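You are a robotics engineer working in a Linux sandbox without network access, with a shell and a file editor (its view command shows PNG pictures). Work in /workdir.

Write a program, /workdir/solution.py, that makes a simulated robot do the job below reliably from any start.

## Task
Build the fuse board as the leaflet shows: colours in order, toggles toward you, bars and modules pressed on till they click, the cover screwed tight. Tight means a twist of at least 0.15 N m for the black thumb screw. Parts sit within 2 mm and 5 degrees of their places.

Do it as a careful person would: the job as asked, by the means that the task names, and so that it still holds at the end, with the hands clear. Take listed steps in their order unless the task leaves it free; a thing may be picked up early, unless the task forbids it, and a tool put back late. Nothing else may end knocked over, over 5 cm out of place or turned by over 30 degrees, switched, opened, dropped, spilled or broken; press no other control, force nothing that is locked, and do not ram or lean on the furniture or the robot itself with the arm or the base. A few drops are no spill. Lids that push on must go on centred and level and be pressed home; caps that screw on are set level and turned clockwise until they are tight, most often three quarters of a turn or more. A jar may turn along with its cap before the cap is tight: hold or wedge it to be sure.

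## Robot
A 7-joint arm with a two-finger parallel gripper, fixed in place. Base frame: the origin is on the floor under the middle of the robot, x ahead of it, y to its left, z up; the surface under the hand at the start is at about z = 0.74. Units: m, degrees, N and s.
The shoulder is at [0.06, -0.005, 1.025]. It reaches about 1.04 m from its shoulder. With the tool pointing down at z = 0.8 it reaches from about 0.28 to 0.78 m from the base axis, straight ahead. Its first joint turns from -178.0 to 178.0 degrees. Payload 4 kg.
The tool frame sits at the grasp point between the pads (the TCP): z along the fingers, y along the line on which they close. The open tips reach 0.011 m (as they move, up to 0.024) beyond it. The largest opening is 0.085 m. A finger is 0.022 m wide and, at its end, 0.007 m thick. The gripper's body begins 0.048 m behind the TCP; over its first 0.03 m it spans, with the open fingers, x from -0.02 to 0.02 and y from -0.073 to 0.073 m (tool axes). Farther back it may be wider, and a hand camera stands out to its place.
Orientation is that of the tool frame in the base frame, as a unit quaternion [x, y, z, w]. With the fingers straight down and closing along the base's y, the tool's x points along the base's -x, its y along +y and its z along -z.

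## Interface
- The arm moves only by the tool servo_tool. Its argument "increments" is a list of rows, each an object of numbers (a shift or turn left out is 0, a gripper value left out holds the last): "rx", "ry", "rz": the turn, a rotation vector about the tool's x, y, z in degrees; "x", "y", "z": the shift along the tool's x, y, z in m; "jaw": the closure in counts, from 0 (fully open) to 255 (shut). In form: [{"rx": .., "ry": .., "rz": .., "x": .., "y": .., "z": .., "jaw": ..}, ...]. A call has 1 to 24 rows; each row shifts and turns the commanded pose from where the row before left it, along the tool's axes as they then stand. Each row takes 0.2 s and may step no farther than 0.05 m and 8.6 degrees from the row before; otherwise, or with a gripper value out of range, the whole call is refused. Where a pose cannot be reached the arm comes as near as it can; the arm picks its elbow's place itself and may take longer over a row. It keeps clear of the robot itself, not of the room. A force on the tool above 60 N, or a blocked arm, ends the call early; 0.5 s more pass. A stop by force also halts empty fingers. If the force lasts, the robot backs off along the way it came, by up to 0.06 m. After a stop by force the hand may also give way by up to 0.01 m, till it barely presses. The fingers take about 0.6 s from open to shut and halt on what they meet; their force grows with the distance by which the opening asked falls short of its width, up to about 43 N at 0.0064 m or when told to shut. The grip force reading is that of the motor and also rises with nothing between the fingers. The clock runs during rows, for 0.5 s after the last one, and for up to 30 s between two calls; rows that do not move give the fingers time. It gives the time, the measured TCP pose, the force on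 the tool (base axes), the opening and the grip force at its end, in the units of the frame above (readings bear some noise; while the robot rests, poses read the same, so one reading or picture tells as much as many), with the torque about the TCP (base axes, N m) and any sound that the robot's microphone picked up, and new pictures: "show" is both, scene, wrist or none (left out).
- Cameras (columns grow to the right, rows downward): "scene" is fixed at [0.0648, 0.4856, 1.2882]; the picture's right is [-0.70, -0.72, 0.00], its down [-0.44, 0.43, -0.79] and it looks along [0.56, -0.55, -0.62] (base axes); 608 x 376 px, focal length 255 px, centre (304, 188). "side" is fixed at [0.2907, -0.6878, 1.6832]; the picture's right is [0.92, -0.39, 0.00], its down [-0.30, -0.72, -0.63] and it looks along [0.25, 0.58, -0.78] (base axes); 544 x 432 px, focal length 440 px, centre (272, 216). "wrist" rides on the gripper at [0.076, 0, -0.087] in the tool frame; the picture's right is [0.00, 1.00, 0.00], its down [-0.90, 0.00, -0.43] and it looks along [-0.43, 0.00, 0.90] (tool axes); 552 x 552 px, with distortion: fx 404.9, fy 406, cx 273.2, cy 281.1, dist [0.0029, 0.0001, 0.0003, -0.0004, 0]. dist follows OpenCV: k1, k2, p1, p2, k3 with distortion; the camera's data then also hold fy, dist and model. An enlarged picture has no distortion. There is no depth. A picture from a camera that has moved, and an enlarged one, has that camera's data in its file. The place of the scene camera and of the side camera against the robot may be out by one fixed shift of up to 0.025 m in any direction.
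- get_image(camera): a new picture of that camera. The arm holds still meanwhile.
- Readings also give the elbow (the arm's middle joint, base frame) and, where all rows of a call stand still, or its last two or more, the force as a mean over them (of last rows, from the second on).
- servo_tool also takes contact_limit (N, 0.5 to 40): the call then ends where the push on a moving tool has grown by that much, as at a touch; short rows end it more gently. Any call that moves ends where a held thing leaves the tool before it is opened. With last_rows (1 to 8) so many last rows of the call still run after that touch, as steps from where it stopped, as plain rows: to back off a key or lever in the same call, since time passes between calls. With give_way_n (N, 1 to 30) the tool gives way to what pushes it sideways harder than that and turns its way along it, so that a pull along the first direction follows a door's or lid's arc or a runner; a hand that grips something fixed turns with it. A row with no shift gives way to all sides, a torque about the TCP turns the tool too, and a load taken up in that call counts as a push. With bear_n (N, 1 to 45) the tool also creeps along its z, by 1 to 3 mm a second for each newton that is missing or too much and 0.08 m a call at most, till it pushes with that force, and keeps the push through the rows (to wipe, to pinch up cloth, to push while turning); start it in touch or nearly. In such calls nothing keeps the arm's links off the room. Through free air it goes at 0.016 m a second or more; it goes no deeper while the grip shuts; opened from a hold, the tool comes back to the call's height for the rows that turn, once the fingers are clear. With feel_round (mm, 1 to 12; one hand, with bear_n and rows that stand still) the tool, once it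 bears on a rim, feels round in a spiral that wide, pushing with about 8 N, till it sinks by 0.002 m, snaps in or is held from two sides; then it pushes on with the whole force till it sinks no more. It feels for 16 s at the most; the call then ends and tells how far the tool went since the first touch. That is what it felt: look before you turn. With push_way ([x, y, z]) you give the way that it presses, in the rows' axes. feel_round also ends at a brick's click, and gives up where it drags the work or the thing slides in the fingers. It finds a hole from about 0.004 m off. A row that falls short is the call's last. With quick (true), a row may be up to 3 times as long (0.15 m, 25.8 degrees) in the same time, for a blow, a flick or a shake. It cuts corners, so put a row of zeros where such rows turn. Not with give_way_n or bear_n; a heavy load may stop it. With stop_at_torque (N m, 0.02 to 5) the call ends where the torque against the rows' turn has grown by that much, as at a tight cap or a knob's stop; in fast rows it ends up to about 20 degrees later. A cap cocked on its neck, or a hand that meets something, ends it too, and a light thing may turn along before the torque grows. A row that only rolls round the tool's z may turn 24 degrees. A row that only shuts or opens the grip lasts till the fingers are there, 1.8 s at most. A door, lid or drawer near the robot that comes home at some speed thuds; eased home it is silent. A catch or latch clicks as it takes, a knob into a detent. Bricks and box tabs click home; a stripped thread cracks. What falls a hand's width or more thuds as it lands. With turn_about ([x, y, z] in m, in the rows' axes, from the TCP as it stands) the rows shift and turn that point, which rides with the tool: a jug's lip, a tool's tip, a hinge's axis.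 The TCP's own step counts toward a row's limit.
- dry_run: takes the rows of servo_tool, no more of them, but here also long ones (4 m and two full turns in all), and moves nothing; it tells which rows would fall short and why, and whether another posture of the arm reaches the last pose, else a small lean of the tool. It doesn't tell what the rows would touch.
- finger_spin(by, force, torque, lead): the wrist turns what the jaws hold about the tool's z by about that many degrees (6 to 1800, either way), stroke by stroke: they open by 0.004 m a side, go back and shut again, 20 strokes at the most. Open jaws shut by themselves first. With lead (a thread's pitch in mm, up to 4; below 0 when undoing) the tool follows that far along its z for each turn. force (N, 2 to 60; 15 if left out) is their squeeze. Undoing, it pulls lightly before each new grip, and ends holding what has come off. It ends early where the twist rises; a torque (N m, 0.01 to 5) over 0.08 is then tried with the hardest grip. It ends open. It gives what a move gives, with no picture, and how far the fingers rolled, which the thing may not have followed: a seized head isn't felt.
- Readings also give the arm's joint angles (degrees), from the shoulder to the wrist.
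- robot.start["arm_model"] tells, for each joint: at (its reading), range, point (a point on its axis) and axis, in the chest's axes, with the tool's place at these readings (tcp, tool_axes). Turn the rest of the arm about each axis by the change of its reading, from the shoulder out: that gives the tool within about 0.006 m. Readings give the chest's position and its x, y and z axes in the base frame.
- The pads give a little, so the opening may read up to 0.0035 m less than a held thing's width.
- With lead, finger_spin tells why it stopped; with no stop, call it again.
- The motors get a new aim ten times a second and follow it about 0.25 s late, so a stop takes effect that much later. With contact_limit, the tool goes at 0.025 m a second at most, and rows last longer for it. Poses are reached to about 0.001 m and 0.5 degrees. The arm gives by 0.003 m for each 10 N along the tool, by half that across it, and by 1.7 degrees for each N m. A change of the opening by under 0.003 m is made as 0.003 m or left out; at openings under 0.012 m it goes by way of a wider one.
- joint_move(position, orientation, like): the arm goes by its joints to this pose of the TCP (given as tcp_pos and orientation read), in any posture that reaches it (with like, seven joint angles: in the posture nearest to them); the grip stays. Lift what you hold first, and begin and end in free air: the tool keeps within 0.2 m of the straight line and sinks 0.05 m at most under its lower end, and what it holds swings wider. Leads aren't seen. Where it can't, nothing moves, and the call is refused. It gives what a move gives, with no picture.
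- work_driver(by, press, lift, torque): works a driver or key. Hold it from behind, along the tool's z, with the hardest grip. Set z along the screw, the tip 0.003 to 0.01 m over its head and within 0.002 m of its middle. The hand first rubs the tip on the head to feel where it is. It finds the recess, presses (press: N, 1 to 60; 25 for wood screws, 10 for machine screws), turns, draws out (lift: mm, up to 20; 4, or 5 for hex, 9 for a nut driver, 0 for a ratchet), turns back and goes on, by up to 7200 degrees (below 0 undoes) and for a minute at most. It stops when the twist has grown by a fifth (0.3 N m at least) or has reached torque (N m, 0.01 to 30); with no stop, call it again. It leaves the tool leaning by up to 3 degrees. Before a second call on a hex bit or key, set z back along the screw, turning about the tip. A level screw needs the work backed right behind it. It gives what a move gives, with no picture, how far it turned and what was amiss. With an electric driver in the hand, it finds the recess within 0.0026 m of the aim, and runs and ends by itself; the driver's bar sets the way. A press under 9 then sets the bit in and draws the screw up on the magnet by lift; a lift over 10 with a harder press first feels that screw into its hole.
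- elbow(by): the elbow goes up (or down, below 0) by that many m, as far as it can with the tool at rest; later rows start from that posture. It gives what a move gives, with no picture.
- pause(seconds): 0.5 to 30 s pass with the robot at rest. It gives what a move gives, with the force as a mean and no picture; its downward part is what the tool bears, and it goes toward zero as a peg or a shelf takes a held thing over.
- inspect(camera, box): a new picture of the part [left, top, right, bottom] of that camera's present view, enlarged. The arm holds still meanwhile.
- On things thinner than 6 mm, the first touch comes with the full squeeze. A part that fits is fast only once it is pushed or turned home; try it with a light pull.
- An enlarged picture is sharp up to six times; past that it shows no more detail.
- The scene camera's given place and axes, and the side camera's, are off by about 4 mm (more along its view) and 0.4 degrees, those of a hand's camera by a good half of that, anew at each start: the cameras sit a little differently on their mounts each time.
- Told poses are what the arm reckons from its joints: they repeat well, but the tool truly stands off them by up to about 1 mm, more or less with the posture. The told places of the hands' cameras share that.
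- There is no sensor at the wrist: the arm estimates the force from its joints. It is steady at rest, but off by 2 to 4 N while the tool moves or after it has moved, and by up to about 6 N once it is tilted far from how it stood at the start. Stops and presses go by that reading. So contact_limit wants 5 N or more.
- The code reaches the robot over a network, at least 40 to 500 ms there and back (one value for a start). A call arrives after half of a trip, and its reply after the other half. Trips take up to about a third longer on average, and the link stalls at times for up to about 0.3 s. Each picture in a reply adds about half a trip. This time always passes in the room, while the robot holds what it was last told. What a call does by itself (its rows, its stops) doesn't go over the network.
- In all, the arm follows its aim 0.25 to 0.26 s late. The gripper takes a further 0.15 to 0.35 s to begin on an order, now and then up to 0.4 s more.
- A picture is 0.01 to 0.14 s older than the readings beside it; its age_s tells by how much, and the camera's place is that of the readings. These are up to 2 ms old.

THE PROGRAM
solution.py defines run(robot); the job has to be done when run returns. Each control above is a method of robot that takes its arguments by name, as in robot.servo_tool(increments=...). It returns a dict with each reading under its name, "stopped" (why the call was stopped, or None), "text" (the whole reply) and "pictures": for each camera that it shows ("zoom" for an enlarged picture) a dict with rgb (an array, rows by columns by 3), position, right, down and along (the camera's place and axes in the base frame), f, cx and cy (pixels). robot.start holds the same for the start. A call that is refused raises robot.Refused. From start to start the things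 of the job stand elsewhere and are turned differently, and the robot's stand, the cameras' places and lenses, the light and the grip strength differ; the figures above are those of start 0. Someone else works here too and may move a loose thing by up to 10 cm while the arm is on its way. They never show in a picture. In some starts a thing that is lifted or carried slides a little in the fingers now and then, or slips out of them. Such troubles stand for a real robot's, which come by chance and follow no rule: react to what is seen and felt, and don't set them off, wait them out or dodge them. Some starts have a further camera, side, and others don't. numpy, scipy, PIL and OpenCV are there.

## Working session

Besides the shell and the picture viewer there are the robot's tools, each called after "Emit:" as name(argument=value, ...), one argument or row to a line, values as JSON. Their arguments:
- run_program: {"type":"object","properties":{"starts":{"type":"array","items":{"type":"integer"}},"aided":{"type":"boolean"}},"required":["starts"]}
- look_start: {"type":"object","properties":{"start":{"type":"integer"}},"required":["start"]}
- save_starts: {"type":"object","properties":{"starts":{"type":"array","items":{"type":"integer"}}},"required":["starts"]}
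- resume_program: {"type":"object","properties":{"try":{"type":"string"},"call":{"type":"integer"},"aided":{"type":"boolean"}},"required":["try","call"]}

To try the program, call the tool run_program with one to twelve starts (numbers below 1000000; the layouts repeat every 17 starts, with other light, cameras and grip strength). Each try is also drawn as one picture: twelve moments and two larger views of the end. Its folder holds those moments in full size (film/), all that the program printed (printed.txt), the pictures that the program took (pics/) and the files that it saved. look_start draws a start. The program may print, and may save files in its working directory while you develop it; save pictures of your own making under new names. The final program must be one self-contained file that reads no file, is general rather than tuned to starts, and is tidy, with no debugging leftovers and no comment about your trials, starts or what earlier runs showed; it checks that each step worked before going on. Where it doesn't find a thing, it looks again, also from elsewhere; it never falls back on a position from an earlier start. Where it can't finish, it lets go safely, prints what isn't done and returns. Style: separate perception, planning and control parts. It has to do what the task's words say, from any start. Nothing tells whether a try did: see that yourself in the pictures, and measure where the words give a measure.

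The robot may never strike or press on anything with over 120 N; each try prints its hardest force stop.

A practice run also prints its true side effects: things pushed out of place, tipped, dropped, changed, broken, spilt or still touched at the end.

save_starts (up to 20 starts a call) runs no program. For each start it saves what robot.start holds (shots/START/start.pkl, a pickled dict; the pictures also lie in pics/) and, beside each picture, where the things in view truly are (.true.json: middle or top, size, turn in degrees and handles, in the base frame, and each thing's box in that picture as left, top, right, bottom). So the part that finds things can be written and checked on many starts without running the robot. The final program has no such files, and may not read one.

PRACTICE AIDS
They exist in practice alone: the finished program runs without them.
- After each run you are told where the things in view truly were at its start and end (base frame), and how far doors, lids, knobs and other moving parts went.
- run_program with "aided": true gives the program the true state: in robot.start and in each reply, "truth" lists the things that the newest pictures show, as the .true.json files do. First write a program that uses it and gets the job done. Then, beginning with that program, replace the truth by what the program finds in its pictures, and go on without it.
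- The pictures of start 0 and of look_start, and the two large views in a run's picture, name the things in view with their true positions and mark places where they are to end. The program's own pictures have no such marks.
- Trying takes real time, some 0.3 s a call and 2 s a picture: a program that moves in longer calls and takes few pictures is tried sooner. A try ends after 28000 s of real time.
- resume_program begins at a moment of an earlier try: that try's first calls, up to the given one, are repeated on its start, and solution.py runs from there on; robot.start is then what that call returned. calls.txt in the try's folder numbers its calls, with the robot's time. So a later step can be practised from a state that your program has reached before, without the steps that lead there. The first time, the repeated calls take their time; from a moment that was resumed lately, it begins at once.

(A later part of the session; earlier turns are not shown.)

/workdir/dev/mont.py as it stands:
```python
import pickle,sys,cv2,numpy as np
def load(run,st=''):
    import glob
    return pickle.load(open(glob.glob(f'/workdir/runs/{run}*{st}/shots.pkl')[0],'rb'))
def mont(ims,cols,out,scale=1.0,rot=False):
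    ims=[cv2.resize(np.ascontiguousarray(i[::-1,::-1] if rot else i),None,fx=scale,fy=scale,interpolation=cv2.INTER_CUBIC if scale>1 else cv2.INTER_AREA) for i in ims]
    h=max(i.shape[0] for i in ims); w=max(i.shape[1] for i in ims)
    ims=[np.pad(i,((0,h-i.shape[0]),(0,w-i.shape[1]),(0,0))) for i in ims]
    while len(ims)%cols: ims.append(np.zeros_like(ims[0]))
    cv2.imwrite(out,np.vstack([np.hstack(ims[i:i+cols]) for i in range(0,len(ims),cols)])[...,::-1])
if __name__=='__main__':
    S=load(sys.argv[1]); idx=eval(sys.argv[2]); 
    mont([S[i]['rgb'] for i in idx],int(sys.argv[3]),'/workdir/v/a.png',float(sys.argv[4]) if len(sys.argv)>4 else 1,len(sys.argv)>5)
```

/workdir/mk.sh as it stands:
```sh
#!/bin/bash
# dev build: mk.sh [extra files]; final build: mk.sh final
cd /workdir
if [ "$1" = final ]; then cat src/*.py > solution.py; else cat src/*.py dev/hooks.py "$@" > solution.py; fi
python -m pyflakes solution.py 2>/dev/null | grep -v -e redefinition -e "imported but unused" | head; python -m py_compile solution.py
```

```bash
cd /workdir && sed -n 1,185p src/f_plan.py
```

```text
# ======================================================================================
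# Planning: how things can be held
# ======================================================================================

def pinches(kind):
    """Pairs of opposite faces to hold a thing by: the axis across them, their box in mm, and a cost."""
    half = kind.shape.corners[:, 0].max() / MM
    if kind in MODULES:
        return [(1, (half, 22.5, (42, 68)), 0), (0, (half, 22.5, (6, 68)), 0),
                (2, (half, (22.5, 39), (0, 42)), 0.6), (2, (half, (-39, -22.5), (0, 42)), 0.6)]
    if kind in BARS:
        return [(1, (20, 7, (1, 14)), 0), (1, (20, 3.65, (15, 21.6)), 0.3), (2, (16, 3, (0, 23.2)), 0.3),
                (0, (38.5, 3.65, (15, 21.6)), 0.3), (0, (42, 6.5, (0.5, 14.5)), 0.8)]
    return {BLANK: [(1, (half, 22.5, (42, 68)), 0), (0, (half, 22.5, (6, 68)), 0), (1, (half, 27, (6, 42)), 0.2),
                    (2, (half, 17, (6, 70)), 0.4)],
            ENTRY: [(0, (15, 7, (0, 25.7)), 0), (1, (15, 7, (0, 25.7)), 0), (2, (15, 7, (0, 25.7)), 0.2)],
            COMB: [(0, (15, 4.8, (7, 20)), 0), (1, (15, 4.8, (0, 20)), 0)],
            SCREW: [(0, (12.7, 4, (5.8, 15.7)), 0)],
            COVER: [(1, (40, (18, 32), (36.6, 52.6)), 0), (1, (50, (-84, -45.3), (14, 36.6)), 0.5)],
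            CASE: [(1, (30, (RAIL_Y - 17.5, RAIL_Y + 17.5), (22, 30.5)), 0)]}[kind]


def rests(kind):
    """The turns in which a thing stays put on the mat."""
    upright, on_faces, on_sides = [np.eye(3)], [turn(X, 90), turn(X, -90)], [turn(Y, 90), turn(Y, -90)]
    if kind in MODULES or kind is BLANK:
        return upright + on_sides
    if kind is ENTRY:
        return upright + on_faces + on_sides
    if kind is SCREW:
        return upright + [turn(X, 66), turn(X, 90)]
    return upright if kind in (COVER, CASE) else on_faces


class Grips:
    """Ways to hold a thing: tool poses in the thing's frame, the widths held, and how poor each is."""

    def __init__(self, frames, widths, costs):
        self.frames, self.widths, self.costs = np.asarray(frames), np.asarray(widths), np.asarray(costs)

    def __len__(self):
        return len(self.costs)

    def __getitem__(self, chosen):
        chosen = np.atleast_1d(chosen)
        return Grips(self.frames[chosen], self.widths[chosen], self.costs[chosen])


def pinch_grips(kind, axis, box, cost):
    """The grips on one pair of faces, from all round and at several depths."""
    ranges = np.array([(-r, r) if np.isscalar(r) else r for r in box], float) * MM
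    width, across = ranges[axis, 1] - ranges[axis, 0], np.eye(3)[axis]
    ticks = [[low / 2 + high / 2] if k == axis else np.arange(low + MM / 2, high, MM) for k, (low, high) in enumerate(ranges)]
    face = np.stack(np.meshgrid(*ticks), -1).reshape(-1, 3)
    centre, weight = face.mean(0), kind.shape.filling.mean(0)
    heavy = kind in (CASE, COVER)
    rows = []
    for angle in range(0, 360, 15):
        ahead = turn(across, angle) @ np.eye(3)[axis - 1]
        side = np.cross(across, ahead)
        depths, offsets = (face - centre) @ ahead, (face - centre) @ side
        for offset in np.array((0, 2.5, -2.5, 5, -5, 8, -8, 12, -12, 17, -17)) * MM:
            beside = abs(offsets - offset) < PAD_HALF_WIDTH
            if not beside.any():
                continue
            for tip in depths[beside].min() + np.array((4.5, 6, 8, 10, 12.5, 15.5, 19, 23, 28)) * MM:
                held = beside & (depths < tip)
                area = held.sum()
                if area < 14 or tip > depths[beside].max() + 6 * MM:
                    continue
                lever = weight - face[held].mean(0)
                lever = abs(lever @ side) * (4 if heavy else 1) + 0.3 * abs(lever @ ahead)
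                poor = (cost + 3 * math.exp(-area / 40) + math.exp(-area / 200) + lever / 0.04
                        + 0.6 * (offsets[held].mean() - offset) ** 2 / PAD_HALF_WIDTH ** 2)
                point = centre + offset * side + (tip - tip_reach(width)) * ahead
                rows += [(pose(point, np.c_[s * side, s * across, ahead]), round(width, 4), poor) for s in SIDES]
    return Grips(*zip(*rows))


@functools.lru_cache(maxsize=None)
def grips_of(kind):
    """All grips in which nothing of the hand but its pads touches the thing."""
    rows = []
    for pinch in pinches(kind):
        grips = pinch_grips(kind, *pinch)
        width = grips.widths[0]
        room = hand_boxes(width + 1.2 * MM).clearance(grips.frames, kind.shape.boxes, 2 * MM)
        grips = grips[room > 0.5 * MM]
        if kind.round:
            grips = grips[grips.costs < grips.costs.min() + 0.9]
        for twin in kind.symmetries[:12:2] if kind.round else [np.eye(4)]:
            rows += zip(twin @ grips.frames, grips.widths, grips.costs)
    return Grips(*zip(*rows))


# ======================================================================================
# Planning: routes through free air
# ======================================================================================

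ARM_AXIS = np.array((0.06, 0.0, 0.0))
CAMERA_AWAY = np.diag([1.0, -1, -1])
TABLE_BOX = Boxes(np.array([(0.6, 0, TABLE_Z - 0.1)]), np.eye(3)[None], np.array([(1, 1.5, 0.1)]))
CRUISE_Z = TABLE_Z + 0.115


def polar(tool):
    """A tool pose as bearing, radius, height, lean and roll; the roll's seam is where the wrist's is."""
    place = tool[:3, 3] - ARM_AXIS
    bearing = math.atan2(place[1], place[0])
    rotation = turn(Z, -math.degrees(bearing)) @ tool[:3, :3]
    swing = unit(np.cross(-Z, rotation[:, 2])) * math.radians(lean(tool))
    roll = CAMERA_AWAY @ Rotation.from_rotvec(-swing).as_matrix() @ rotation
    return np.r_[bearing, math.hypot(*place[:2]), place[2], swing[:2], math.atan2(roll[1, 0], roll[0, 0])]


def unpolar(values):
    values = np.atleast_2d(values)
    bearing = Rotation.from_rotvec(values[:, :1] * Z).as_matrix()
    tools = np.tile(np.eye(4), (len(values), 1, 1))
    tools[:, :3, :3] = (bearing @ Rotation.from_rotvec(np.c_[values[:, 3:5], np.zeros(len(values))]).as_matrix()
                        @ CAMERA_AWAY @ Rotation.from_rotvec(values[:, 5:] * Z).as_matrix())
    tools[:, :3, 3] = bearing[:, :, 0] * values[:, 1:2] + values[:, 2:3] * Z + ARM_AXIS
    return tools


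def sweep(start, goal, shift, angle, eased=False):
    """Tool poses from one to the other, round the arm's axis, in steps of about this size at most."""
    first, change = polar(start), polar(goal) - polar(start)
    length = np.linalg.norm(change[:3] * (max(first[1], first[1] + change[1]), 1, 1))
    turning = math.degrees(np.linalg.norm(change[3:5]) + abs(change[5] - change[0]) + 0.3 * abs(change[0]))
    count = max(1, math.ceil(max(length / shift, turning / angle)))
    steps = np.r_[0.35, 0.7, np.ones(count - 1), 0.6, 0.25] if eased else np.ones(count)
    return unpolar(first + np.outer(np.cumsum(steps) / steps.sum(), change))


def backed(tools, distance):
    return tools @ pose((0, 0, -distance))


class Hold:
    """A thing in the hand: its pose in the tool frame, the width held, and where it was taken from."""

    def __init__(self, thing, frame, width):
        self.thing, self.frame, self.width, self.origin = thing, frame, width, thing.frame

    @property
    def grip(self):
        return Grips([inverse(self.frame)], [self.width], [0.0])

    @property
    def boxes(self):
        return self.thing.shape.boxes.at(self.frame)


class Router:
    """Finds ways on which the hand, and what it holds, keeps clear of all known things."""

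    def __init__(self, arm, scene):
        self.arm, self.scene = arm, scene

    def obstacles(self, *left_out):
        return self.scene.obstacles(*left_out) + TABLE_BOX

    def via(self, tool, height, radius):
        """The pose above a tool pose, drawn in to a radius and as far as the arm's reach asks."""
        values = np.tile(polar(tool), (12, 1))
        values[:, 2] = max(height, tool[2, 3])
        values[:, 1] = min(radius, values[0, 1]) - 0.012 * np.arange(12)
        tools = unpolar(values)
        return tools[np.isfinite(self.arm.strain(tools)).argmax()]

    def route(self, start, goal, opening, hold=None, low=False):
        """The corners of a clear way, or None. Long ways keep above all things, unless `low`."""
        boxes = hand_boxes(round(opening, 3)) + (hold.boxes if hold else Boxes.none())
        obstacles = self.obstacles(hold and hold.thing)
        ends = boxes.clearance([start, goal], obstacles)
        far = np.linalg.norm(start[:2, 3] - goal[:2, 3]) > 0.1 and not low
        hanging = max(tool[2, 3] - boxes.at(tool).lowest() for tool in (start, goal))
        base = max(start[2, 3], goal[2, 3], CRUISE_Z + hanging if far else 0)
        direct = [[goal]] if not far or min(start[2, 3], goal[2, 3]) > CRUISE_Z + hanging else []
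        detours = ([self.via(tool, base + lift, r) for tool, r in ((start, 1), (start, radius), (goal, radius), (goal, 1))] + [goal]
                   for lift in (0, 0.015, 0.03, 0.05, 0.08, 0.12, 0.17) for radius in (1, 0.55, 0.44, 0.38, 0.32))
        for way in itertools.chain(direct, detours):
```

```bash
cd /workdir && cat src/e_scene.py
```

```text
# ======================================================================================
# Perception: the scene, and how things are found in it
# ======================================================================================

SEARCH_AREA = ((0.15, 0.98), (-0.75, 0.65))
CONVINCING = 0.62
WIDE_REACHES = (16, 10, 6, 4, 2.5, 1.5, 0.8, 0.5)
WHOLE_AREA = Table([(x, y) for x in SEARCH_AREA[0] for y in SEARCH_AREA[1]])


def area_grid(step, area=SEARCH_AREA, heights=(TABLE_Z,)):
    return np.stack(np.meshgrid(np.arange(*area[0], step), np.arange(*area[1], step), heights, indexing="ij"), -1)


def mat_map(pictures):
    """Points on the table top, and at which of them the pictures show bare mat."""
    grid = area_grid(0.01)[:, :, 0]
    votes = np.zeros(grid.shape[:2])
    for picture in pictures:
        cells, inside = picture.cells(picture.project(grid)[0])
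        inside &= picture.finger_depth.flat[cells] == np.inf
        votes += inside * np.where(picture.shades.flat[cells] == list(SHADES).index("mat"), 1, -1)
    return grid, ndimage.binary_opening(votes > 0, iterations=2)


def colour_gains(pictures):
    """The gains that undo the camera's exposure and colour cast, going by the mat."""
    mat = np.concatenate([p.small[p.shades == list(SHADES).index("mat")] for p in pictures])
    return MAT_RGB / np.median(mat, 0) if len(mat) > 1000 else np.ones(3)


def pad_kind(opening):
    """The two finger pads as the camera sees them, in the tool frame."""
    tip, face = tip_reach(opening) / MM + 0.4, opening / 2 / MM
    outline = [(s * x - 0.3, tip - z) for s in SIDES for x, z in ((11, 37.5), (11, 3.35), (7.65, 0))]
    solids = [prism(outline, 1, (s * (face + 0.1), s * (face + 6.75)), "steel") for s in SIDES]
    for s in SIDES:
        solids.append(block((10.65, 10.75), (s * (face + 1.65), s * (face + 6.75)), (tip - 37.5, tip - 3.35), "steel"))
        solids[-1].paint = True
    return Kind("pads", Shape(solids, MM))


def camera_correction(picture):
    """Where the camera truly sits against where it is told to, from a picture of the fingers; or None."""
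    kind = pad_kind(picture.opening)
    bare = Picture(picture.rgb, picture.frame, picture.focal, picture.centre, picture.tool, None)
    views = [View(bare, [], WHOLE_AREA)]
    slack = np.repeat((3 * MM, 0.004), 3)
    fits = [Fit(kind, picture.frame @ shift_mm(*offset) @ inverse(picture.frame) @ picture.tool, views, slack,
                picture.frame, (4, 3, 2, 1.2, 0.7, 0.4, 0.4))
            for offset in [(0, 0, 0), *(3 * np.r_[np.eye(3), -np.eye(3)])]]
    best = max(fits, key=lambda fit: fit.support)
    if best.support < 0.45:
        return None
    return inverse(picture.frame) @ picture.tool @ inverse(best.frame) @ picture.frame


def orientations():
    """Turns to try: lying on each face at every heading, and a spread of all others."""
    faces = [np.eye(3), turn(X, 90), turn(X, -90), turn(Y, 90), turn(Y, -90), turn(X, 180)]
    flat = [turn(Z, yaw) @ face for face in faces for yaw in range(0, 360, 12)]
    k = np.arange(700) + 0.5
    inner, outer, a, b = np.sqrt(k / 700), np.sqrt(1 - k / 700), 2 * math.pi * k / math.sqrt(2), 2 * math.pi * k / 1.5337512
    spread = Rotation.from_quat(np.c_[inner * np.sin(a), inner * np.cos(a), outer * np.sin(b), outer * np.cos(b)])
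    return np.concatenate([flat, spread.as_matrix()])


ORIENTATIONS = orientations()


def marks(kind):
    """What gives a part away: a colour, the size of its patch, and where that lies on the part."""
    if kind in MODULES:
        return [("white", 0.02, kind.shape.middle), (kind.colour, 0.006, (0, -0.01, 0.073))]
    if kind in BARS:
        return [(kind.colour, 0.012, (0, 0, 0.008))]
    return {BLANK: [("grey", 0.016, kind.shape.middle)], COMB: [("red", 0.012, (0, 0, 0.008))],
            ENTRY: [("black", 0.008, kind.shape.middle)], SCREW: [("black", 0.008, (0, 0, 0.011))]}[kind]


def blobs(views, table, colour, radius, area, count):
    """The places where the views agree on most of a colour that nothing known accounts for."""
    grid = area_grid(0.005, area, TABLE_Z + np.array((8, 16, 24, 34, 46, 60, 76, 90)) * MM).astype(np.float32)
    total, sight = np.zeros((2, *grid.shape[:-1]), np.float32)
    for view in views:
        size = view.picture.size
        news = np.maximum(AGREES[COLOURS.index(colour), view.shades] - view.explained, 0).reshape(size, size)
        reach = 0.35 * radius * view.picture.focal / (view.picture.eye[2] - TABLE_Z)
        news = np.sqrt(cv2.GaussianBlur(news, (0, 0), reach)).ravel()
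        cells, seen, _ = view.in_sight(grid)
        total += np.log(news[cells] + 0.1) * seen
        sight += seen
    merit = np.exp((total - 1.2) / (sight + 0.6)) * table.holds(grid[..., :2])
    places = []
    while len(places) < count and merit.max() > 0.3:
        places.append(grid.reshape(-1, 3)[merit.argmax()].astype(float))
        merit[((grid - places[-1]) ** 2).sum(-1) < (2.2 * radius + 0.005) ** 2] = 0
    return places


def poses_about(kind, place, anchor):
    frames = np.tile(np.eye(4), (len(ORIENTATIONS), 1, 1))
    frames[:, :3, :3], frames[:, :3, 3] = ORIENTATIONS, place - ORIENTATIONS @ anchor
    return frames


def standing_poses(kind, area, step, yaws, height=TABLE_Z):
    places = area_grid(step, area, (height,)).reshape(-1, 3)
    frames = np.tile(np.eye(4), (len(yaws), len(places), 1, 1))
    for frame, yaw in zip(frames, yaws):
        frame[:, :3, :3], frame[:, :3, 3] = turn(Z, yaw), places - turn(Z, yaw) @ (kind.shape.middle * (1, 1, 0))
    return frames.reshape(-1, 4, 4)


def around(point, reach):
    return [(value - reach, value + reach) for value in point[:2]]


def best_of(fits):
    return max(fits, key=lambda fit: fit.score, default=None)


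def look_alikes(kind):
    """Turns after which a part looks nearly, but not quite, the same."""
    if kind is SCREW:
        return [shift_mm(z=22.5) @ turned(X, 180)]
    turns = {ENTRY: [turn(Y, angle) for angle in (90, 180, 270)], BLANK: [turn(X, 180)]}.get(kind, [])
    turns = [turn(Z, 180)] if kind in MODULES else turns
    return [pose(kind.shape.middle - rotation @ kind.shape.middle, rotation) for rotation in turns]


def plausible(fit, support=0.33):
    return fit is not None and fit.sight > 0.25 and fit.agreement > 0.4 and fit.support > support and fit.marked > 0.3


class Scene:
    """The table and the things on it, as far as they are known."""

    def __init__(self):
        self.table = WHOLE_AREA
        self.case, self.cover, self.comb = Thing(CASE), Thing(COVER), Thing(COMB)
        self.module_tray, self.cover_tray, self.leaflet = Thing(MODULE_TRAY), Thing(COVER_TRAY), Thing(LEAFLET)
        self.large = [self.case, self.module_tray, self.cover_tray, self.cover, self.leaflet]
        self.parts = [self.comb] + [Thing(kind) for kind in MODULES + BARS + [BLANK] * 2 + [ENTRY] * 4 + [SCREW] * 2]
        self.things = self.large + self.parts
        self.strays = []

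    def others(self, *left_out):
        return [t for t in self.things if t.frame is not None and t not in left_out]

    def loose(self, *left_out):
        return [t for t in self.parts if t.frame is not None and t.seat is None and t not in left_out]

    def missing(self, things):
        return [t for t in things if t.frame is None and t.seat is None]

    def obstacles(self, *left_out):
        """The boxes of all known things but these, and what is seated in them."""
        return sum((t.boxes for t in self.others(*left_out) + self.strays if not (t.seat and t.seat.base in left_out)),
                   Boxes.none())

    def hidden(self, eye, points, *left_out):
        rays = points - eye
        return self.obstacles(*left_out).crossed(eye, rays, np.ones(len(rays))).any(1)

    def views(self, pictures, *left_out):
        return [View(picture, self.others(*left_out), self.table) for picture in pictures]

    def take_stock(self, pictures, area=SEARCH_AREA):
        """Looks for every thing that has no known place: the large ones, those in nests, then the rest."""
        for thing in self.missing(self.large):
            self._accept(thing, self._find_in_nest(thing, pictures) or self._find_large(thing, pictures, area), 0.25)
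        for thing in self.missing(self.parts):
            self._accept(thing, self._find_in_nest(thing, pictures))
        for support, count in ((0.42, 2), (0.33, 4)):
            for thing in self.missing(self.parts):
                if thing.kind not in (SCREW, ENTRY):
                    self._accept(thing, self._find_part(thing, pictures, area, count), support)
            self._find_black_parts(pictures, area, support)

    def review(self, pictures, area):
        """Takes stock afresh of what is missing, and of what the pictures do not show where it was."""
        doubted = {}
        for thing in self.others():
            if thing.seat is None and sum(picture.shows(thing.middle) for picture in pictures) > 1:
                large = thing in self.large
                fit = Fit(thing.kind, thing.frame, self.views(pictures, thing), (STANDING if large else FREE) / 5)
                if fit.sight > 0.8 and not plausible(fit, 0.25 if large else 0.4):
                    doubted[thing], thing.frame = thing.frame, None
        self.take_stock(pictures, area)
        for thing in self.missing(doubted):
            thing.frame = doubted[thing]

    @staticmethod
    def _accept(thing, fit, support=0.33):
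        if plausible(fit, support):
            thing.frame = fit.frame

    def can_rest(self, thing, frame):
        """Whether a thing could lie there: not in the air, in the table or within something else."""
        corners = carry(frame, thing.shape.hull)
        lowest, middle = corners[:, 2].min() - TABLE_Z, carry(frame, thing.shape.middle)
        inner = carry(frame, thing.shape.filling)
        buried = sum(other.shape.holds(carry(inverse(other.frame), inner)).mean() for other in self.others(thing)
                     if np.linalg.norm(other.middle - middle) < other.shape.radius + thing.shape.radius)
        touching = thing.shape.boxes.clearance(frame, self.obstacles(thing))[0] < 6 * MM
        return lowest > -6 * MM and buried < 0.15 and (lowest < 0.03 or touching) and self.table.holds(middle[:2])

    def likeliest(self, thing, fits):
        return next((fit for fit in sorted(fits, key=lambda fit: -fit.score) if self.can_rest(thing, fit.frame)), None)

    def refine(self, thing, pictures):
        """Fits a thing afresh in close pictures of where it was last seen; None if it is not there."""
        kind, views = thing.kind, self.views(pictures, thing)
        if kind in (CASE, COVER):
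            slack = STANDING if kind is CASE else FREE
            fits = [Fit(kind, thing.frame, views, slack), Fit(kind, thing.frame, views, slack, reaches=WIDE_REACHES)]
            return self.likeliest(thing, [fit for fit in fits if plausible(fit, 0.4)])
        fit = Fit(kind, thing.frame, views)
        if not plausible(fit, CONVINCING):
            frames = np.concatenate([poses_about(kind, thing.middle, kind.shape.middle), [thing.frame]])
            fit = self.likeliest(thing, [fit] + search(kind, frames, views, 0.004 + 0.08 * kind.shape.radius, 14))
        if fit is not None:
            fit = self.likeliest(thing, [fit] + [Fit(kind, fit.frame @ twin, views) for twin in look_alikes(kind)])
        return fit if plausible(fit, 0.42) else None

    def in_hand(self, hold, picture):
        """Fits a held thing, which may have slid or turned between the pads; None if it does not show."""
        kind, views = hold.thing.kind, self.views([picture], hold.thing)
        pads = picture.tool @ pose((0, 0, 0.01))

        def slid(x, z, angle=0):
            return pads @ shift_mm(x, 0, z) @ turned(Y, angle) @ inverse(pads) @ picture.tool @ hold.frame

        fit = best_of([Fit(kind, slid(x, z), views, IN_HAND, pads) for x, z in ((0, 0), (2.5, 0), (-2.5, 0), (0, 3))])
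        if not plausible(fit, 0.55):
            frames = np.array([slid(*values) for values in itertools.product(range(-14, 15, 2), range(-6, 21, 2), range(-40, 41, 8))])
            likeliest = distinct(kind, frames, likeness(kind, frames, views, 96, 1.5 * MM), 6, 3 * MM)
            other = best_of([Fit(kind, frame, views, IN_HAND, pads) for frame in frames[likeliest]])
            fit = other if other.score > fit.score + 0.15 else fit
        return fit if fit.support > 0.3 and fit.agreement > 0.3 else None

    def touch_up(self, pictures, *left_out):
        """Improves the poses of the other parts that these pictures happen to show well."""
        for thing in self.loose(*left_out):
            if sum(picture.shows(thing.middle) for picture in pictures) > 1:
                fit = Fit(thing.kind, thing.frame, self.views(pictures, thing), FREE / 5)
                if plausible(fit, CONVINCING) and fit.sight > 0.8:
                    thing.frame = fit.frame

    def nests(self, kind):
        """The poses in which the trays hold things of a kind."""
        if kind in MODULES or kind is BLANK:
            tray, spots = self.module_tray, [shift_mm(x, y, 9) @ turned(Z, yaw) for x, y, _ in MODULE_NESTS for yaw in (0, 180)]
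        else:
            tray, spots = self.cover_tray, {ENTRY: [shift_mm(x, 0, 9) for x in ENTRY_NESTS],
                                            COVER: [shift_mm(0, 133, 9)]}.get(kind, [])
        return [] if tray.frame is None else [tray.frame @ spot for spot in spots]

    def _find_in_nest(self, thing, pictures):
        kind, frames = thing.kind, np.array(self.nests(thing.kind))
        if not len(frames):
            return None
        views = self.views(pictures, thing)
        best = np.argsort(-likeness(kind, frames, views, Aspects.COUNT, 2 * MM))[:2]
        fit = self.likeliest(thing, [Fit(kind, frame, views, NESTED) for frame in frames[best]])
        return fit if plausible(fit, 0.42) and fit.marked > 0.45 and fit.news > 0.15 else None

    def _find_large(self, thing, pictures, area):
        kind, views = thing.kind, self.views(pictures, thing)
        yaws = (-100, -90, -80) if kind is LEAFLET else range(0, 360, 15)
        frames = standing_poses(kind, area, 0.04, yaws)
        if kind is not LEAFLET:
            frames = frames[self.table.holds(frames[:, :2, 3], 0.05)]
        fits = search(kind, frames, views, 0.02, 8, standing=True, keep=3)
        if kind is LEAFLET:
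            likeliest = distinct(kind, frames, likeness(kind, frames, views, 96, 0.012), 14, 0.03)
            fits += [Fit(kind, frame, views, STANDING, reaches=WIDE_REACHES) for frame in frames[likeliest]]
        half_turn = pose(kind.shape.middle) @ turned(Z, 180) @ pose(-kind.shape.middle)
        if kind is not LEAFLET:
            fits.append(Fit(kind, best_of(fits).frame @ half_turn, views, STANDING))
        return Fit(kind, best_of(fits).frame, views, FREE if kind is COVER else STANDING)

    def _find_part(self, thing, pictures, area, count):
        kind, views = thing.kind, self.views(pictures, thing)
        fits = []
        for colour, radius, anchor in marks(kind):
            for place in blobs(views, self.table, colour, radius, area, count):
                fits += search(kind, poses_about(kind, place, anchor), views, radius * 0.6, 14, keep=3)
        return self.likeliest(thing, [fit for fit in fits if plausible(fit)])

    def _find_black_parts(self, pictures, area, support):
        """Screws and entries look much alike: each dark spot goes to the kind that fits it better."""
        missing = [t for t in self.missing(self.parts) if t.kind in (SCREW, ENTRY)]
        if not missing:
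            return
        views, fits = self.views(pictures), []
        for place in blobs(views, self.table, "black", 0.008, area, len(missing) + 2):
            for kind in (SCREW, ENTRY):
                fits += search(kind, poses_about(kind, place, marks(kind)[0][2]), views, 0.005, 14, keep=2)
        for fit in sorted(fits, key=lambda fit: -fit.score):
            thing = next((t for t in missing if t.kind is fit.kind and t.frame is None), None)
            middle = carry(fit.frame, fit.kind.shape.middle)
            if thing is not None and self.can_rest(thing, fit.frame) and all(
                    np.linalg.norm(t.middle - middle) > 0.016 for t in missing if t.frame is not None):
                self._accept(thing, fit, support)
```

```bash
cd /workdir && cat src/d_vision.py; cat dev/ed.py dev/lib.py dev/show.py
```

```text
# ======================================================================================
# Perception: pictures, and the fitting of shapes to their colours and edges
# ======================================================================================

# How each shade looks to the camera, in light and in shadow.
SHADES = {
    "mat": [(150, 178, 154), (112, 140, 114), (62, 84, 62), (186, 206, 190)],
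    "wood": [(180, 148, 106), (222, 194, 142), (122, 88, 46), (196, 176, 140), (76, 54, 26), (130, 106, 74)],
    "light": [(230, 228, 224), (196, 194, 194), (180, 182, 192), (190, 182, 168)],
    "grey": [(150, 142, 128), (130, 130, 134), (116, 106, 92)],
    "dark": [(78, 78, 82), (46, 45, 44), (20, 19, 16), (66, 62, 54)],
    "red": [(200, 52, 50), (226, 92, 84), (120, 24, 20)],
    "orange": [(236, 140, 50), (240, 172, 90), (190, 96, 20)],
    "yellow": [(232, 214, 70), (238, 228, 120), (180, 150, 30)],
    "green": [(50, 150, 64), (120, 200, 130), (24, 92, 30)],
    "teal": [(60, 176, 178), (110, 200, 200), (24, 110, 110)],
    "blue": [(66, 110, 206), (120, 160, 226), (32, 60, 130)],
    "purple": [(140, 70, 190), (184, 134, 216), (84, 36, 116)],
}

# How well each colour of a surface agrees with each shade seen in its place.
AGREEMENT = {
    "mat": {"mat": 1, "dark": 0.35},
    "wood": {"wood": 1, "dark": 0.4, "grey": 0.25, "orange": 0.5, "yellow": 0.3},
    "white": {"light": 1, "grey": 1, "dark": 0.35, "wood": 0.3, "mat": 0.1},
    "grey": {"light": 0.9, "grey": 1, "dark": 0.85, "mat": 0.1, "wood": 0.1},
    "black": {"dark": 1, "grey": 0.6},
    "steel": {"light": 1, "grey": 1, "dark": 0.8, "wood": 0.5, "mat": 0.5},
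    "brass": {"yellow": 1, "wood": 0.9, "orange": 0.9, "light": 0.7, "dark": 0.5, "grey": 0.4},
    "copper": {"orange": 1, "wood": 1, "red": 0.7, "light": 0.7, "yellow": 0.5, "dark": 0.3},
    "red": {"red": 1, "orange": 0.3, "dark": 0.1},
    "orange": {"orange": 1, "wood": 0.3, "red": 0.3},
    "yellow": {"yellow": 1, "wood": 0.2},
    "green": {"green": 1, "mat": 0.15, "dark": 0.1},
    "teal": {"teal": 1, "mat": 0.1},
    "blue": {"blue": 1, "dark": 0.1},
    "purple": {"purple": 1},
    "anything": dict.fromkeys(SHADES, 1),
}
COLOURS = list(AGREEMENT) + ["own"]
AGREES = np.array([[row.get(shade, 0) for shade in SHADES] for row in AGREEMENT.values()], np.float32)
MAT_RGB = np.array((146, 170, 146))
EDGE_BINS = 6


def shade_features(rgb):
    rgb = np.asarray(rgb, np.float32)
    level = rgb.max(-1) + 25
    return np.stack([(rgb[..., 0] - rgb[..., 1]) / level, (rgb[..., 1] - rgb[..., 2]) / level, 0.2 * np.log(level)], -1)


def classify(rgb):
    samples = shade_features([sample for samples in SHADES.values() for sample in samples])
    shade = np.array([k for k, samples in enumerate(SHADES.values()) for _ in samples], np.uint8)
    return shade[(shade_features(rgb) @ samples.T - (samples ** 2).sum(1) / 2).argmax(-1)]


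def palette(kind):
    """Colour numbers of a shape's solids as they are on this kind of thing."""
    return np.array([*range(len(AGREEMENT)), COLOURS.index(kind.colour or "anything")], np.uint8)


class Canvas:
    """A camera's depth map and colour map, into which shapes are drawn."""

    def __init__(self, size, focal, centre):
        self.size, self.focal, self.centre = size, focal, centre
        self.across, self.down = ((np.arange(size, dtype=np.float32) - np.float32(c)) / np.float32(focal) for c in centre)
        self.depth = np.full((size, size), np.inf, np.float32)
        self.colour = np.zeros((size, size), np.uint8)

    def draw(self, shape, seen_at):
        """Draws a shape whose pose in the camera's frame is `seen_at`."""
        for solid in shape.solids:
            corners = carry(seen_at, solid.corners)
            if corners[:, 2].max() < 0.01:
                continue
            pixels = corners[:, :2] / np.maximum(corners[:, 2:], 0.002) * self.focal + self.centre
            (left, top), (right, bottom) = np.clip([pixels.min(0), pixels.max(0) + 1], 0, self.size).astype(int)
            if left == right or top == bottom:
                continue
            normals = solid.planes[:, :3] @ seen_at[:3, :3].T
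            heights = solid.planes[:, 3] - normals @ seen_at[:3, 3]
            slopes = (-normals / np.where(abs(heights) < 1e-7, 1e-7, heights)[:, None]).astype(np.float32)
            nearness = (slopes[:, 0, None] * self.across[left:right])[:, None] + (
                slopes[:, 1, None] * self.down[top:bottom] + slopes[:, 2, None])[:, :, None]
            enter = nearness[heights > 0].min(0, initial=np.inf)
            depth = self.depth[top:bottom, left:right]
            hit = (enter > nearness[heights <= 0].max(0, initial=0)) & (enter > 1 / depth) & (enter < 200)
            depth[hit] = 1 / enter[hit]
            self.colour[top:bottom, left:right][hit] = COLOURS.index(solid.colour)


class Picture:
    """One picture of the hand's camera. Its maps of shade, edge and depth are at half size."""

    def __init__(self, rgb, frame, focal, centre, tool, opening, gains=1.0):
        self.rgb, self.frame, self.focal, self.centre = rgb, frame, focal, np.array(centre, float)
        self.tool, self.opening, self.gains = tool, opening, gains
        self.size = len(rgb) // 2
        self.eye = frame[:3, 3]
        self._layers = {}

    def project(self, points):
        """Pixels and depths of points in the base frame."""
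        local = (points - self.eye) @ self.frame[:3, :3]
        depth = np.maximum(local[..., 2], 0.002)
        return local[..., :2] / depth[..., None] * self.focal + self.centre, depth

    def cells(self, pixels):
        """Flat indices into the half-size maps, and which pixels lie within the picture."""
        cell = ((pixels + 0.5) / 2).astype(np.int32)
        inside = ((cell > 0) & (cell < self.size - 1)).all(-1)
        return np.where(inside, cell[..., 1] * self.size + cell[..., 0], 0), inside

    def shows(self, point, margin=0.0):
        pixel, depth = self.project(point)
        return (abs(pixel - self.size) < self.size + (margin * self.focal / depth)[..., None]).all(-1) & (depth > 0.02)

    def canvas(self):
        return Canvas(self.size, self.focal / 2, (self.centre - 0.5) / 2)

    def small(self):
        small = cv2.resize(self.rgb, (self.size, self.size), interpolation=cv2.INTER_AREA)
        return cv2.GaussianBlur(small, (0, 0), 0.5)

    def shades(self):
        return classify(self.small * np.float32(self.gains))

    def edge_distances(self):
        """For each direction of an edge, the distance to the nearest one, in quarters of a cell."""
        toned = cv2.LUT(self.small, TONE.astype(np.uint8))
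        dx, dy = (cv2.Sobel(toned, cv2.CV_16S, *order) for order in ((1, 0), (0, 1)))
        edges = cv2.Canny(dx, dy, 40, 80, L2gradient=True) > 0
        dx, dy = dx.astype(np.float32), dy.astype(np.float32)
        direction = np.arctan2(2 * (dx * dy).sum(-1), (dx * dx - dy * dy).sum(-1)) / 2 * EDGE_BINS / math.pi
        maps = []
        for k in range(EDGE_BINS):
            alike = abs((direction - k + EDGE_BINS / 2) % EDGE_BINS - EDGE_BINS / 2) < 0.9
            distance = cv2.distanceTransform((~(edges & alike)).astype(np.uint8), cv2.DIST_L2, 3)
            maps.append(np.minimum(distance * 4, 255).astype(np.uint8).ravel())
        return np.array(maps)

    def finger_depth(self):
        canvas = self.canvas()
        if self.opening is not None:
            canvas.draw(finger_shape(round(self.opening, 3)), inverse(self.frame) @ self.tool)
        return canvas.depth

    def layer(self, thing):
        """The cells that a thing covers, with its depth and colour there."""
        key = thing.frame.tobytes()
        if self._layers.get(thing, (None,))[0] != key:
            canvas = self.canvas()
            if self.shows(thing.middle, 1.5 * thing.shape.radius):
                canvas.draw(thing.shape, inverse(self.frame) @ thing.frame)
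            cells = np.flatnonzero(canvas.depth < np.inf).astype(np.int32)
            self._layers[thing] = key, (cells, canvas.depth.flat[cells], palette(thing.kind)[canvas.colour.flat[cells]])
        return self._layers[thing][1]

    def edges_near(self, pixels, along, reach):
        """The way to the likeliest edge across from each point, in pixels, and that edge's contrast."""
        normal = along[:, ::-1] * (1, -1)
        steps = np.arange(-reach - 2, reach + 3)
        line = (pixels[:, None] + steps[:, None] * normal[:, None]).astype(np.float32)
        profile = sum(TONE[cv2.remap(self.rgb, line + np.float32(k * along[:, None]), None, cv2.INTER_LINEAR,
                                     borderMode=cv2.BORDER_REPLICATE)] for k in (-3, -1.5, 0, 1.5, 3)) / 5
        slope = ndimage.gaussian_filter1d(profile, 0.9, axis=1, order=1, mode="nearest")[:, 1:-1]
        slope = np.sqrt((slope ** 2).sum(-1))
        before, here, after = slope[:, :-2], slope[:, 1:-1], slope[:, 2:]
        peak = (here > before) & (here >= after) & (here > 2)
        offset = steps[2:-2] + peak * 0.5 * (before - after) / np.minimum(before - 2 * here + after, -1e-6)
        merit = peak * here / (here + 8) * np.exp(-(offset / reach) ** 2)
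        best = np.arange(len(merit)), merit.argmax(1)
        return normal, offset[best], (peak * here)[best]


# A tone curve that lifts the contrast within dark things.
TONE = (255 * ((np.arange(256) + 6) / 261) ** 0.7).astype(np.float32)


@functools.lru_cache(maxsize=None)
def finger_shape(opening):
    boxes = finger_boxes(opening).grown(0.5 * MM)
    signs = np.array(list(itertools.product(SIDES, repeat=3)))
    return Shape([Solid((centre + (signs * half) @ axes.T) / MM, "anything")
                  for centre, axes, half in zip(boxes.centres, boxes.axes, boxes.halves)], 0.1)


class View:
    """A picture together with what is expected in it: the table, the known things and the fingers."""

    def __init__(self, picture, things, table):
        self.picture = picture
        canvas = picture.canvas()
        rays = np.stack(np.broadcast_arrays(canvas.across, canvas.down[:, None], np.float32(1)), -1).reshape(-1, 3)
        rays = rays @ picture.frame[:3, :3].T.astype(np.float32)
        depth = np.float32(TABLE_Z - picture.eye[2]) / np.minimum(rays[:, 2], -1e-3)
        on_table = table.holds(picture.eye[:2] + rays[:, :2] * depth[:, None])
        colour = np.where(on_table, COLOURS.index("mat"), COLOURS.index("anything"))
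        depth += 0.01
        for thing in things:
            cells, near, paint = picture.layer(thing)
            front = near < depth[cells]
            depth[cells[front]], colour[cells[front]] = near[front], paint[front]
        self.shades = picture.shades.ravel()
        self.explained = AGREES[colour, self.shades]
        self.depth = cv2.erode(np.minimum(depth.reshape(canvas.depth.shape), picture.finger_depth),
                               np.ones((3, 3), np.uint8)).ravel()

    def in_sight(self, points):
        """The cells at which points appear, whether nothing known hides them, and their depths."""
        pixels, depth = self.picture.project(points)
        cells, inside = self.picture.cells(pixels)
        return cells, inside & (depth < self.depth[cells] + 3 * MM), depth


class Table:
    """The outline of the mat, as half planes."""

    def __init__(self, corners):
        self.planes = ConvexHull(corners).equations

    def holds(self, points, margin=0.0):
        inside = np.ones(points.shape[:-1], bool)
        for a, b, c in self.planes:
            inside &= points[..., 0] * a + points[..., 1] * b < -c - margin
        return inside


def visible_edges(shape, eye):
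    """The edge points of a shape that show from an eye in its frame, and which are on its outline."""
    facing = np.einsum("nki,ni->nk", shape.edge_normals, unit(eye - shape.edge_points))
    outline = facing[:, 0] * facing[:, 1] < 0
    chosen = np.flatnonzero(np.where(shape.edge_sharp, facing.max(1) > 0.05, outline))
    chosen = chosen[~shape.hides(eye, shape.edge_points[chosen])]
    return chosen, outline[chosen]


class Aspects:
    """Samples of a shape's faces and edges as it looks from each side, worked out when first needed."""

    COUNT = 160

    def __init__(self, shape):
        self.shape = shape
        self.ready = np.zeros(7 ** 3, bool)
        self.faces, self.edges, self.along = np.zeros((3, 7 ** 3, self.COUNT, 3), np.float32)
        self.colours = np.zeros((7 ** 3, self.COUNT), np.uint8)
        self.face_weights = np.zeros((7 ** 3, self.COUNT), np.float32)

    def index(self, directions):
        steps = np.round(3 * directions / abs(directions).max(1, keepdims=True)).astype(int)
        index = (steps + 3) @ (49, 7, 1)
        for k in np.unique(index[~self.ready[index]]):
            self._work_out(k)
        return index

    def _work_out(self, k):
        shape, random = self.shape, np.random.default_rng(k)
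        look = -unit(np.array(np.unravel_index(k, (7, 7, 7))) - 3 + (0.02, 0.03, 0.05))
        right = unit(np.cross(look, (0.48, 0.6, 0.64)))
        distance = 0.25 + shape.radius
        camera = pose(shape.middle - distance * look, np.c_[right, np.cross(look, right), look])
        canvas = Canvas(64, 30 * distance / shape.radius, (31.5, 31.5))
        canvas.draw(shape, inverse(camera))
        rows, columns = np.nonzero(canvas.depth < np.inf)
        colours = canvas.colour[rows, columns]
        share = np.bincount(colours)[colours] ** -0.4 * np.where(colours == COLOURS.index("own"), 1.5, 1)
        picks = np.searchsorted(np.cumsum(share) / share.sum(), (np.arange(self.COUNT) * 0.618034 + 0.3) % 1)
        rows, columns = rows[picks], columns[picks]
        rays = np.c_[canvas.across[columns], canvas.down[rows], np.ones(self.COUNT)]
        self.faces[k] = carry(camera, rays * canvas.depth[rows, columns, None])
        self.colours[k] = colours[picks]
        self.face_weights[k] = len(colours) / canvas.focal ** 2 * distance ** 2 / shape.radius ** 2
        chosen, outline = visible_edges(shape, camera[:3, 3])
        share = np.linalg.norm(np.cross(shape.edge_along[chosen], look), axis=1) * (1 + outline)
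        picks = chosen[np.searchsorted(np.cumsum(share) / share.sum(), (np.arange(self.COUNT) * 0.618034 + random.random()) % 1)]
        self.edges[k], self.along[k] = shape.edge_points[picks], shape.edge_along[picks]
        self.ready[k] = True


aspects_of = functools.lru_cache(maxsize=None)(Aspects)


def compare(kind, frames, views, samples, blur):
    """For many poses at once: the share of the thing in sight, how well its colours agree, how much
    of the pictures it explains that nothing else does, and how near its edges lie to seen ones."""
    aspects, colours = aspects_of(kind.shape), palette(kind)
    turns, places = frames[:, :3, :3].astype(np.float32), frames[:, None, :3, 3].astype(np.float32)
    sums = np.zeros((7, len(frames)))
    for view in views:
        picture = view.picture
        near = np.flatnonzero(picture.shows(turns @ kind.shape.middle + places[:, 0], kind.shape.radius))
        if not len(near):
            continue
        back, place = turns[near].transpose(0, 2, 1), places[near]
        index = aspects.index((back @ (picture.eye - place[:, 0])[..., None])[..., 0] - kind.shape.middle)
        cells, seen, _ = view.in_sight(aspects.faces[index, :samples] @ back + place)
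        agrees = AGREES[colours[aspects.colours[index, :samples]], view.shades[cells]] * seen
        size = aspects.face_weights[index, 0]
        sums[:4, near] += (seen.mean(1), agrees.mean(1), size * (agrees - view.explained[cells] * seen).mean(1), size * seen.mean(1))
        if blur:
            points = aspects.edges[index, :samples] @ back + place
            cells, seen, depth = view.in_sight(points)
            normal = np.cross(points - picture.eye, aspects.along[index, :samples] @ back) @ picture.frame[:3, :2]
            bins = np.round(np.arctan2(normal[..., 1], normal[..., 0]) * EDGE_BINS / math.pi).astype(int) % EDGE_BINS
            apart = picture.edge_distances[bins, cells] / (4 + 2 * blur * picture.focal / depth)
            sums[4:6, near] += (seen.mean(1), (np.exp(-apart ** 2) * seen).mean(1))
    sight = sums[0] + 0.3
    return sums[0], sums[1] / sight, sums[2] / (sums[3] + 0.3 * sums[3] / np.maximum(sums[0], 1e-6) + 1e-6), sums[5] / (sums[4] + 0.3)


def likeness(kind, frames, views, samples=48, blur=None):
    _, agreement, news, edges = compare(kind, frames, views, samples, blur)
    sunk = np.maximum(TABLE_Z - (frames[:, 2, :3] @ kind.shape.hull.T).min(1) - frames[:, 2, 3] - 2 * MM, 0)
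    return agreement + news + edges - 20 * sunk


FREE = np.array([0.02, 0.02, 0.02, 0.5, 0.5, 0.5])
STANDING = np.array([0.02, 0.02, 0.0005, 0.001, 0.001, 0.5])
IN_HAND = np.array([0.004, 0.0003, 0.004, 0.01, 0.1, 0.01])
BARELY_MOVED = np.array([0.003, 0.003, 0.0006, 0.002, 0.002, 0.02])
NESTED = np.array([0.002, 0.002, 0.001, 0.02, 0.02, 0.03])


class Fit:
    """A pose fitted to the edges in some views, with measures of how well it accounts for them.

    `slack` tells how far it may shift and turn from the guess, along the axes of the frame `axes`."""

    def __init__(self, kind, guess, views, slack=FREE, axes=None, reaches=(4, 2.5, 1.5, 0.8, 0.5)):
        self.kind, self.frame = kind, guess
        self.axes = pose(carry(guess, kind.shape.middle), guess[:3, :3]) if axes is None else axes
        self.views = [v for v in views if v.picture.shows(carry(guess, kind.shape.middle), kind.shape.radius)]
        self.stiffness = np.diag(np.r_[slack, [0.3 * MM] * 3 * len(self.views)] ** -2.0)
        self.state = np.zeros(len(self.stiffness))
        self.support, self.spread = 0.0, np.array(slack)
        for reach in reaches:
            self._improve(guess, reach * MM)
        self.sight, self.agreement, self.news, _ = (
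            float(value[0]) for value in compare(kind, self.frame[None], self.views, Aspects.COUNT, None))
        self.marked = self._marks_agree()
        self.score = self.agreement + self.news + 2 * self.support + 0.5 * self.marked

    def as_seen_in(self, picture):
        """The pose with the small shift that suits one picture, as the arm stood for it."""
        k = next((k for k, view in enumerate(self.views) if view.picture is picture), None)
        return self.frame if k is None else pose(self.state[6 + 3 * k:9 + 3 * k]) @ self.frame

    def _marks_agree(self):
        """The share of the thing's own colour that shows where it should."""
        aspects, own, agreeing, seen = aspects_of(self.kind.shape), COLOURS.index("own"), 0.0, 0.0
        if self.kind.colour is None:
            return 1.0
        for view in self.views:
            k = aspects.index(carry(inverse(self.frame), view.picture.eye[None]) - self.kind.shape.middle)[0]
            cells, shown, _ = view.in_sight(carry(self.frame, aspects.faces[k, aspects.colours[k] == own]))
            agreeing += AGREES[palette(self.kind)[own], view.shades[cells[shown]]].sum()
            seen += shown.sum()
        return float(agreeing / (seen + 2))

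    def _improve(self, guess, reach):
        rows = [self._measure(k, reach) for k in range(len(self.views))]
        rows = [row for row in rows if row is not None]
        if not rows:
            return
        slopes, misses, weights, scales, fine, counts = (np.concatenate(column) for column in zip(*rows))
        step = np.zeros(len(self.state))
        for _ in range(6):
            trust = weights / (1 + ((misses - slopes @ step) / scales) ** 2) ** 2 / scales ** 2
            normal = slopes.T @ (slopes * trust[:, None]) + self.stiffness
            step = np.linalg.solve(normal, slopes.T @ (trust * misses) - self.stiffness @ self.state)
        self.state += step
        self.frame = self.axes @ untwist(self.state[:6]) @ inverse(self.axes) @ guess
        self.spread = np.sqrt(np.diag(np.linalg.inv(normal))[:6])
        self.support = float((fine * np.exp(-((misses - slopes @ step) / scales) ** 2 / 2) * counts).sum() / (counts.sum() + 10))

    def _measure(self, k, reach):
        """How far the seen edges lie from the shape's in one view, and how the unknowns move them."""
        view, shape = self.views[k], self.kind.shape
        picture, own = view.picture, slice(6 + 3 * k, 9 + 3 * k)
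        frame = pose(self.state[own]) @ self.frame
        chosen, outline = visible_edges(shape, carry(inverse(frame), picture.eye))
        points = carry(frame, shape.edge_points[chosen])
        _, seen, depth = view.in_sight(points)
        if seen.sum() < 8:
            return None
        chosen, outline, points, depth = chosen[seen], outline[seen], points[seen], depth[seen]
        pixels = picture.project(points)[0]
        along = picture.project(points + 0.1 * MM * shape.edge_along[chosen] @ frame[:3, :3].T)[0] - pixels
        length = np.linalg.norm(along, axis=1) * depth / (0.1 * MM * picture.focal)
        scale = picture.focal / np.median(depth)
        reach = int(np.clip(round(reach * scale), 2, 30))
        normal, misses, contrast = picture.edges_near(pixels, unit(along), reach)
        push = np.c_[normal * picture.focal, -((pixels - picture.centre) * normal).sum(1)] / depth[:, None]
        push = push @ picture.frame[:3, :3].T
        centre = carry(self.axes, self.state[:3])
        slopes = np.zeros((len(points), len(self.state)))
        slopes[:, :3] = push @ self.axes[:3, :3]
        slopes[:, 3:6] = np.cross(points - centre, push) @ self.axes[:3, :3]
        slopes[:, own] = push
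        counts = np.minimum(length, 1) * (1 + outline)
        weights = counts * contrast / (contrast + 6) * min(1, 60 / len(points))
        return slopes, misses, weights, np.full(len(points), max(0.8, reach / 3)), contrast / (contrast + 2), counts


def spun(frames, middle, shifts, turns):
    """Poses shifted and turned about a body's middle, both along the base's axes."""
    out = frames.copy()
    out[:, :3, :3] = Rotation.from_rotvec(turns).as_matrix() @ frames[:, :3, :3]
    out[:, :3, 3] += shifts + (frames[:, :3, :3] - out[:, :3, :3]) @ middle
    return out


def distinct(kind, frames, scores, count, apart):
    """The indices of the best poses, leaving out those that lie close to a better one."""
    order = np.argsort(-scores)[:30 * count]
    marks = np.array([[0, 0, 0], [0, 0, 1], [0, 0, 0] if kind.round else [1, 0, 0]]) * kind.shape.radius * 0.6
    spots = [np.einsum("nij,mj->nmi", frames[order, :3, :3], carry(s, marks + kind.shape.middle))
             + frames[order, None, :3, 3] for s in kind.symmetries[:1 if kind.round else None]]
    free, kept = np.ones(len(order), bool), []
    while free.any() and len(kept) < count:
        k = free.argmax()
        kept.append(order[k])
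        for twin in spots:
            free &= np.linalg.norm(twin - spots[0][k], axis=2).max(1) > apart
    return np.array(kept)


def search(kind, frames, views, shift, angle, standing=False, keep=4):
    """Fits from the most promising of many rough poses, which may be off by `shift` and `angle`."""
    random = np.random.default_rng(1)
    scores = np.concatenate([likeness(kind, frames[k:k + 2000], views, 40) for k in range(0, len(frames), 2000)])
    mask = np.array([1, 1, 0, 0, 0, 1]) if standing else np.ones(6)
    for count, scale in ((40, 1), (30, 0.8), (20, 0.6), (14, 0.45), (10, 0.33), (8, 0.25), (8, 0.18)):
        frames = frames[distinct(kind, frames, scores, count, 2 * shift * max(scale, 0.5))]
        tries = 400 // count
        noise = random.normal(size=(len(frames), tries, 6)) * mask * scale * np.repeat((shift, math.radians(angle)), 3)
        noise *= random.random((len(frames), tries, 6)) < 0.6
        noise[:, 0] = 0
        noise = noise.reshape(-1, 6)
        frames = spun(np.repeat(frames, tries, 0), kind.shape.middle, noise[:, :3], noise[:, 3:])
        scores = likeness(kind, frames, views, 48 if scale > 0.5 else 96, shift * scale * 0.6)
        best = scores.reshape(-1, tries).argmax(1) + np.arange(0, len(scores), tries)
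        frames, scores = frames[best], scores[best]
    return [Fit(kind, frame, views, STANDING if standing else FREE)
            for frame in frames[distinct(kind, frames, scores, keep, shift / 2)]]
def sub(p,a,b,cnt=1):
    s=open(p).read(); assert a in s,(p,a); open(p,'w').write(s.replace(a,b,cnt))
def between(p,a,b,new):
    s=open(p).read(); i=s.index(a); j=s.index(b,i) if b else len(s); open(p,'w').write(s[:i]+new+s[j:])
G,B,A,V,E,F,C,H=['/workdir/src/'+n+'.py' for n in 'a_geometry b_parts c_arm d_vision e_scene f_plan g_control h_job'.split()]
import sys,glob,time,pickle,os; sys.path.insert(0,'/workdir/dev')
os.environ['OMP_NUM_THREADS']=os.environ['OPENBLAS_NUM_THREADS']='1'
for _f in sorted(glob.glob('/workdir/src/*.py')): exec(compile(open(_f).read(),_f,'exec'))
from mont import load,mont
cv2.setNumThreads(1)
np.set_printoptions(precision=2,suppress=True,linewidth=170)
def told(p):
    U,_,W=np.linalg.svd(np.c_[p['right'],p['down'],p['along']]); return pose(p['position'],U@W)
def mount(S): return untwist(np.mean([twist(inverse(p['tool'])@told(p)) for p in S if 'tool' in p],0))
def pic(p,M,C=np.eye(4),gains=1.0): return Picture(p['rgb'],told(p)@C,p['f'],(p['cx']-.5,p['cy']-.5),told(p)@inverse(M),p['width'],gains)
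def overlay(p,items,sc=1,view=None,im=None):
    im=cv2.resize(p.rgb if im is None else im,None,fx=sc,fy=sc,interpolation=cv2.INTER_CUBIC)
    for k,T in items:
        i,_=visible_edges(k.shape,carry(inverse(T),p.eye)); P=carry(T,k.shape.edge_points[i])
        if view is not None: P=P[view.in_sight(P)[1]]
        for u in (p.project(P)[0]+.5)*sc-.5:
            if abs(u).max()<5000: cv2.circle(im,tuple((u*16).round().astype(int)),12,(255,0,255),-1,cv2.LINE_AA,4)
    return im
def shade_im(p): return cv2.resize(np.array([v[0] for v in SHADES.values()],np.uint8)[p.shades],None,fx=2,fy=2,interpolation=cv2.INTER_NEAREST)
def ypr(T): return np.r_[T[:3,3]*1000,Rotation.from_matrix(T[:3,:3]).as_euler('ZYX',degrees=True)].round(1)
def getp(run,n):
    d=pickle.load(open(glob.glob(f'/workdir/runs/{run}*/p/{n}.pkl')[0],'rb')); p=Picture(cv2.imdecode(d['png'],1),*d['args']); sc=Scene()
    for t,f in zip(sc.things,d['frames']): t.frame=f
    sc.table=Table([(0,0),(0,1),(1,0)]); sc.table.planes=d['table']; p.d=d; return p,sc
exec(open('/workdir/dev/lib.py').read())
# show.py run n,n,n [cols] [scale] [o]
ims=[]
for n in sys.argv[2].split(','):
    p,sc=getp(sys.argv[1],n)
    im=overlay(p,[(t.kind,t.frame) for t in sc.others()],1,sc.views([p])[0]) if len(sys.argv)>5 else p.rgb.copy()
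    cv2.putText(im,n,(5,25),0,0.8,(255,0,0),2); ims.append(im)
mont(ims,int(sys.argv[3]) if len(sys.argv)>3 else 3,'/workdir/v/a.png',float(sys.argv[4]) if len(sys.argv)>4 else 0.7)
```

```bash
cd /workdir && ./mk.sh && free -m
```

```text
               total        used        free      shared  buff/cache   available
Mem:            3984         339        3607          13         258        3645
Swap:              0           0           0
```

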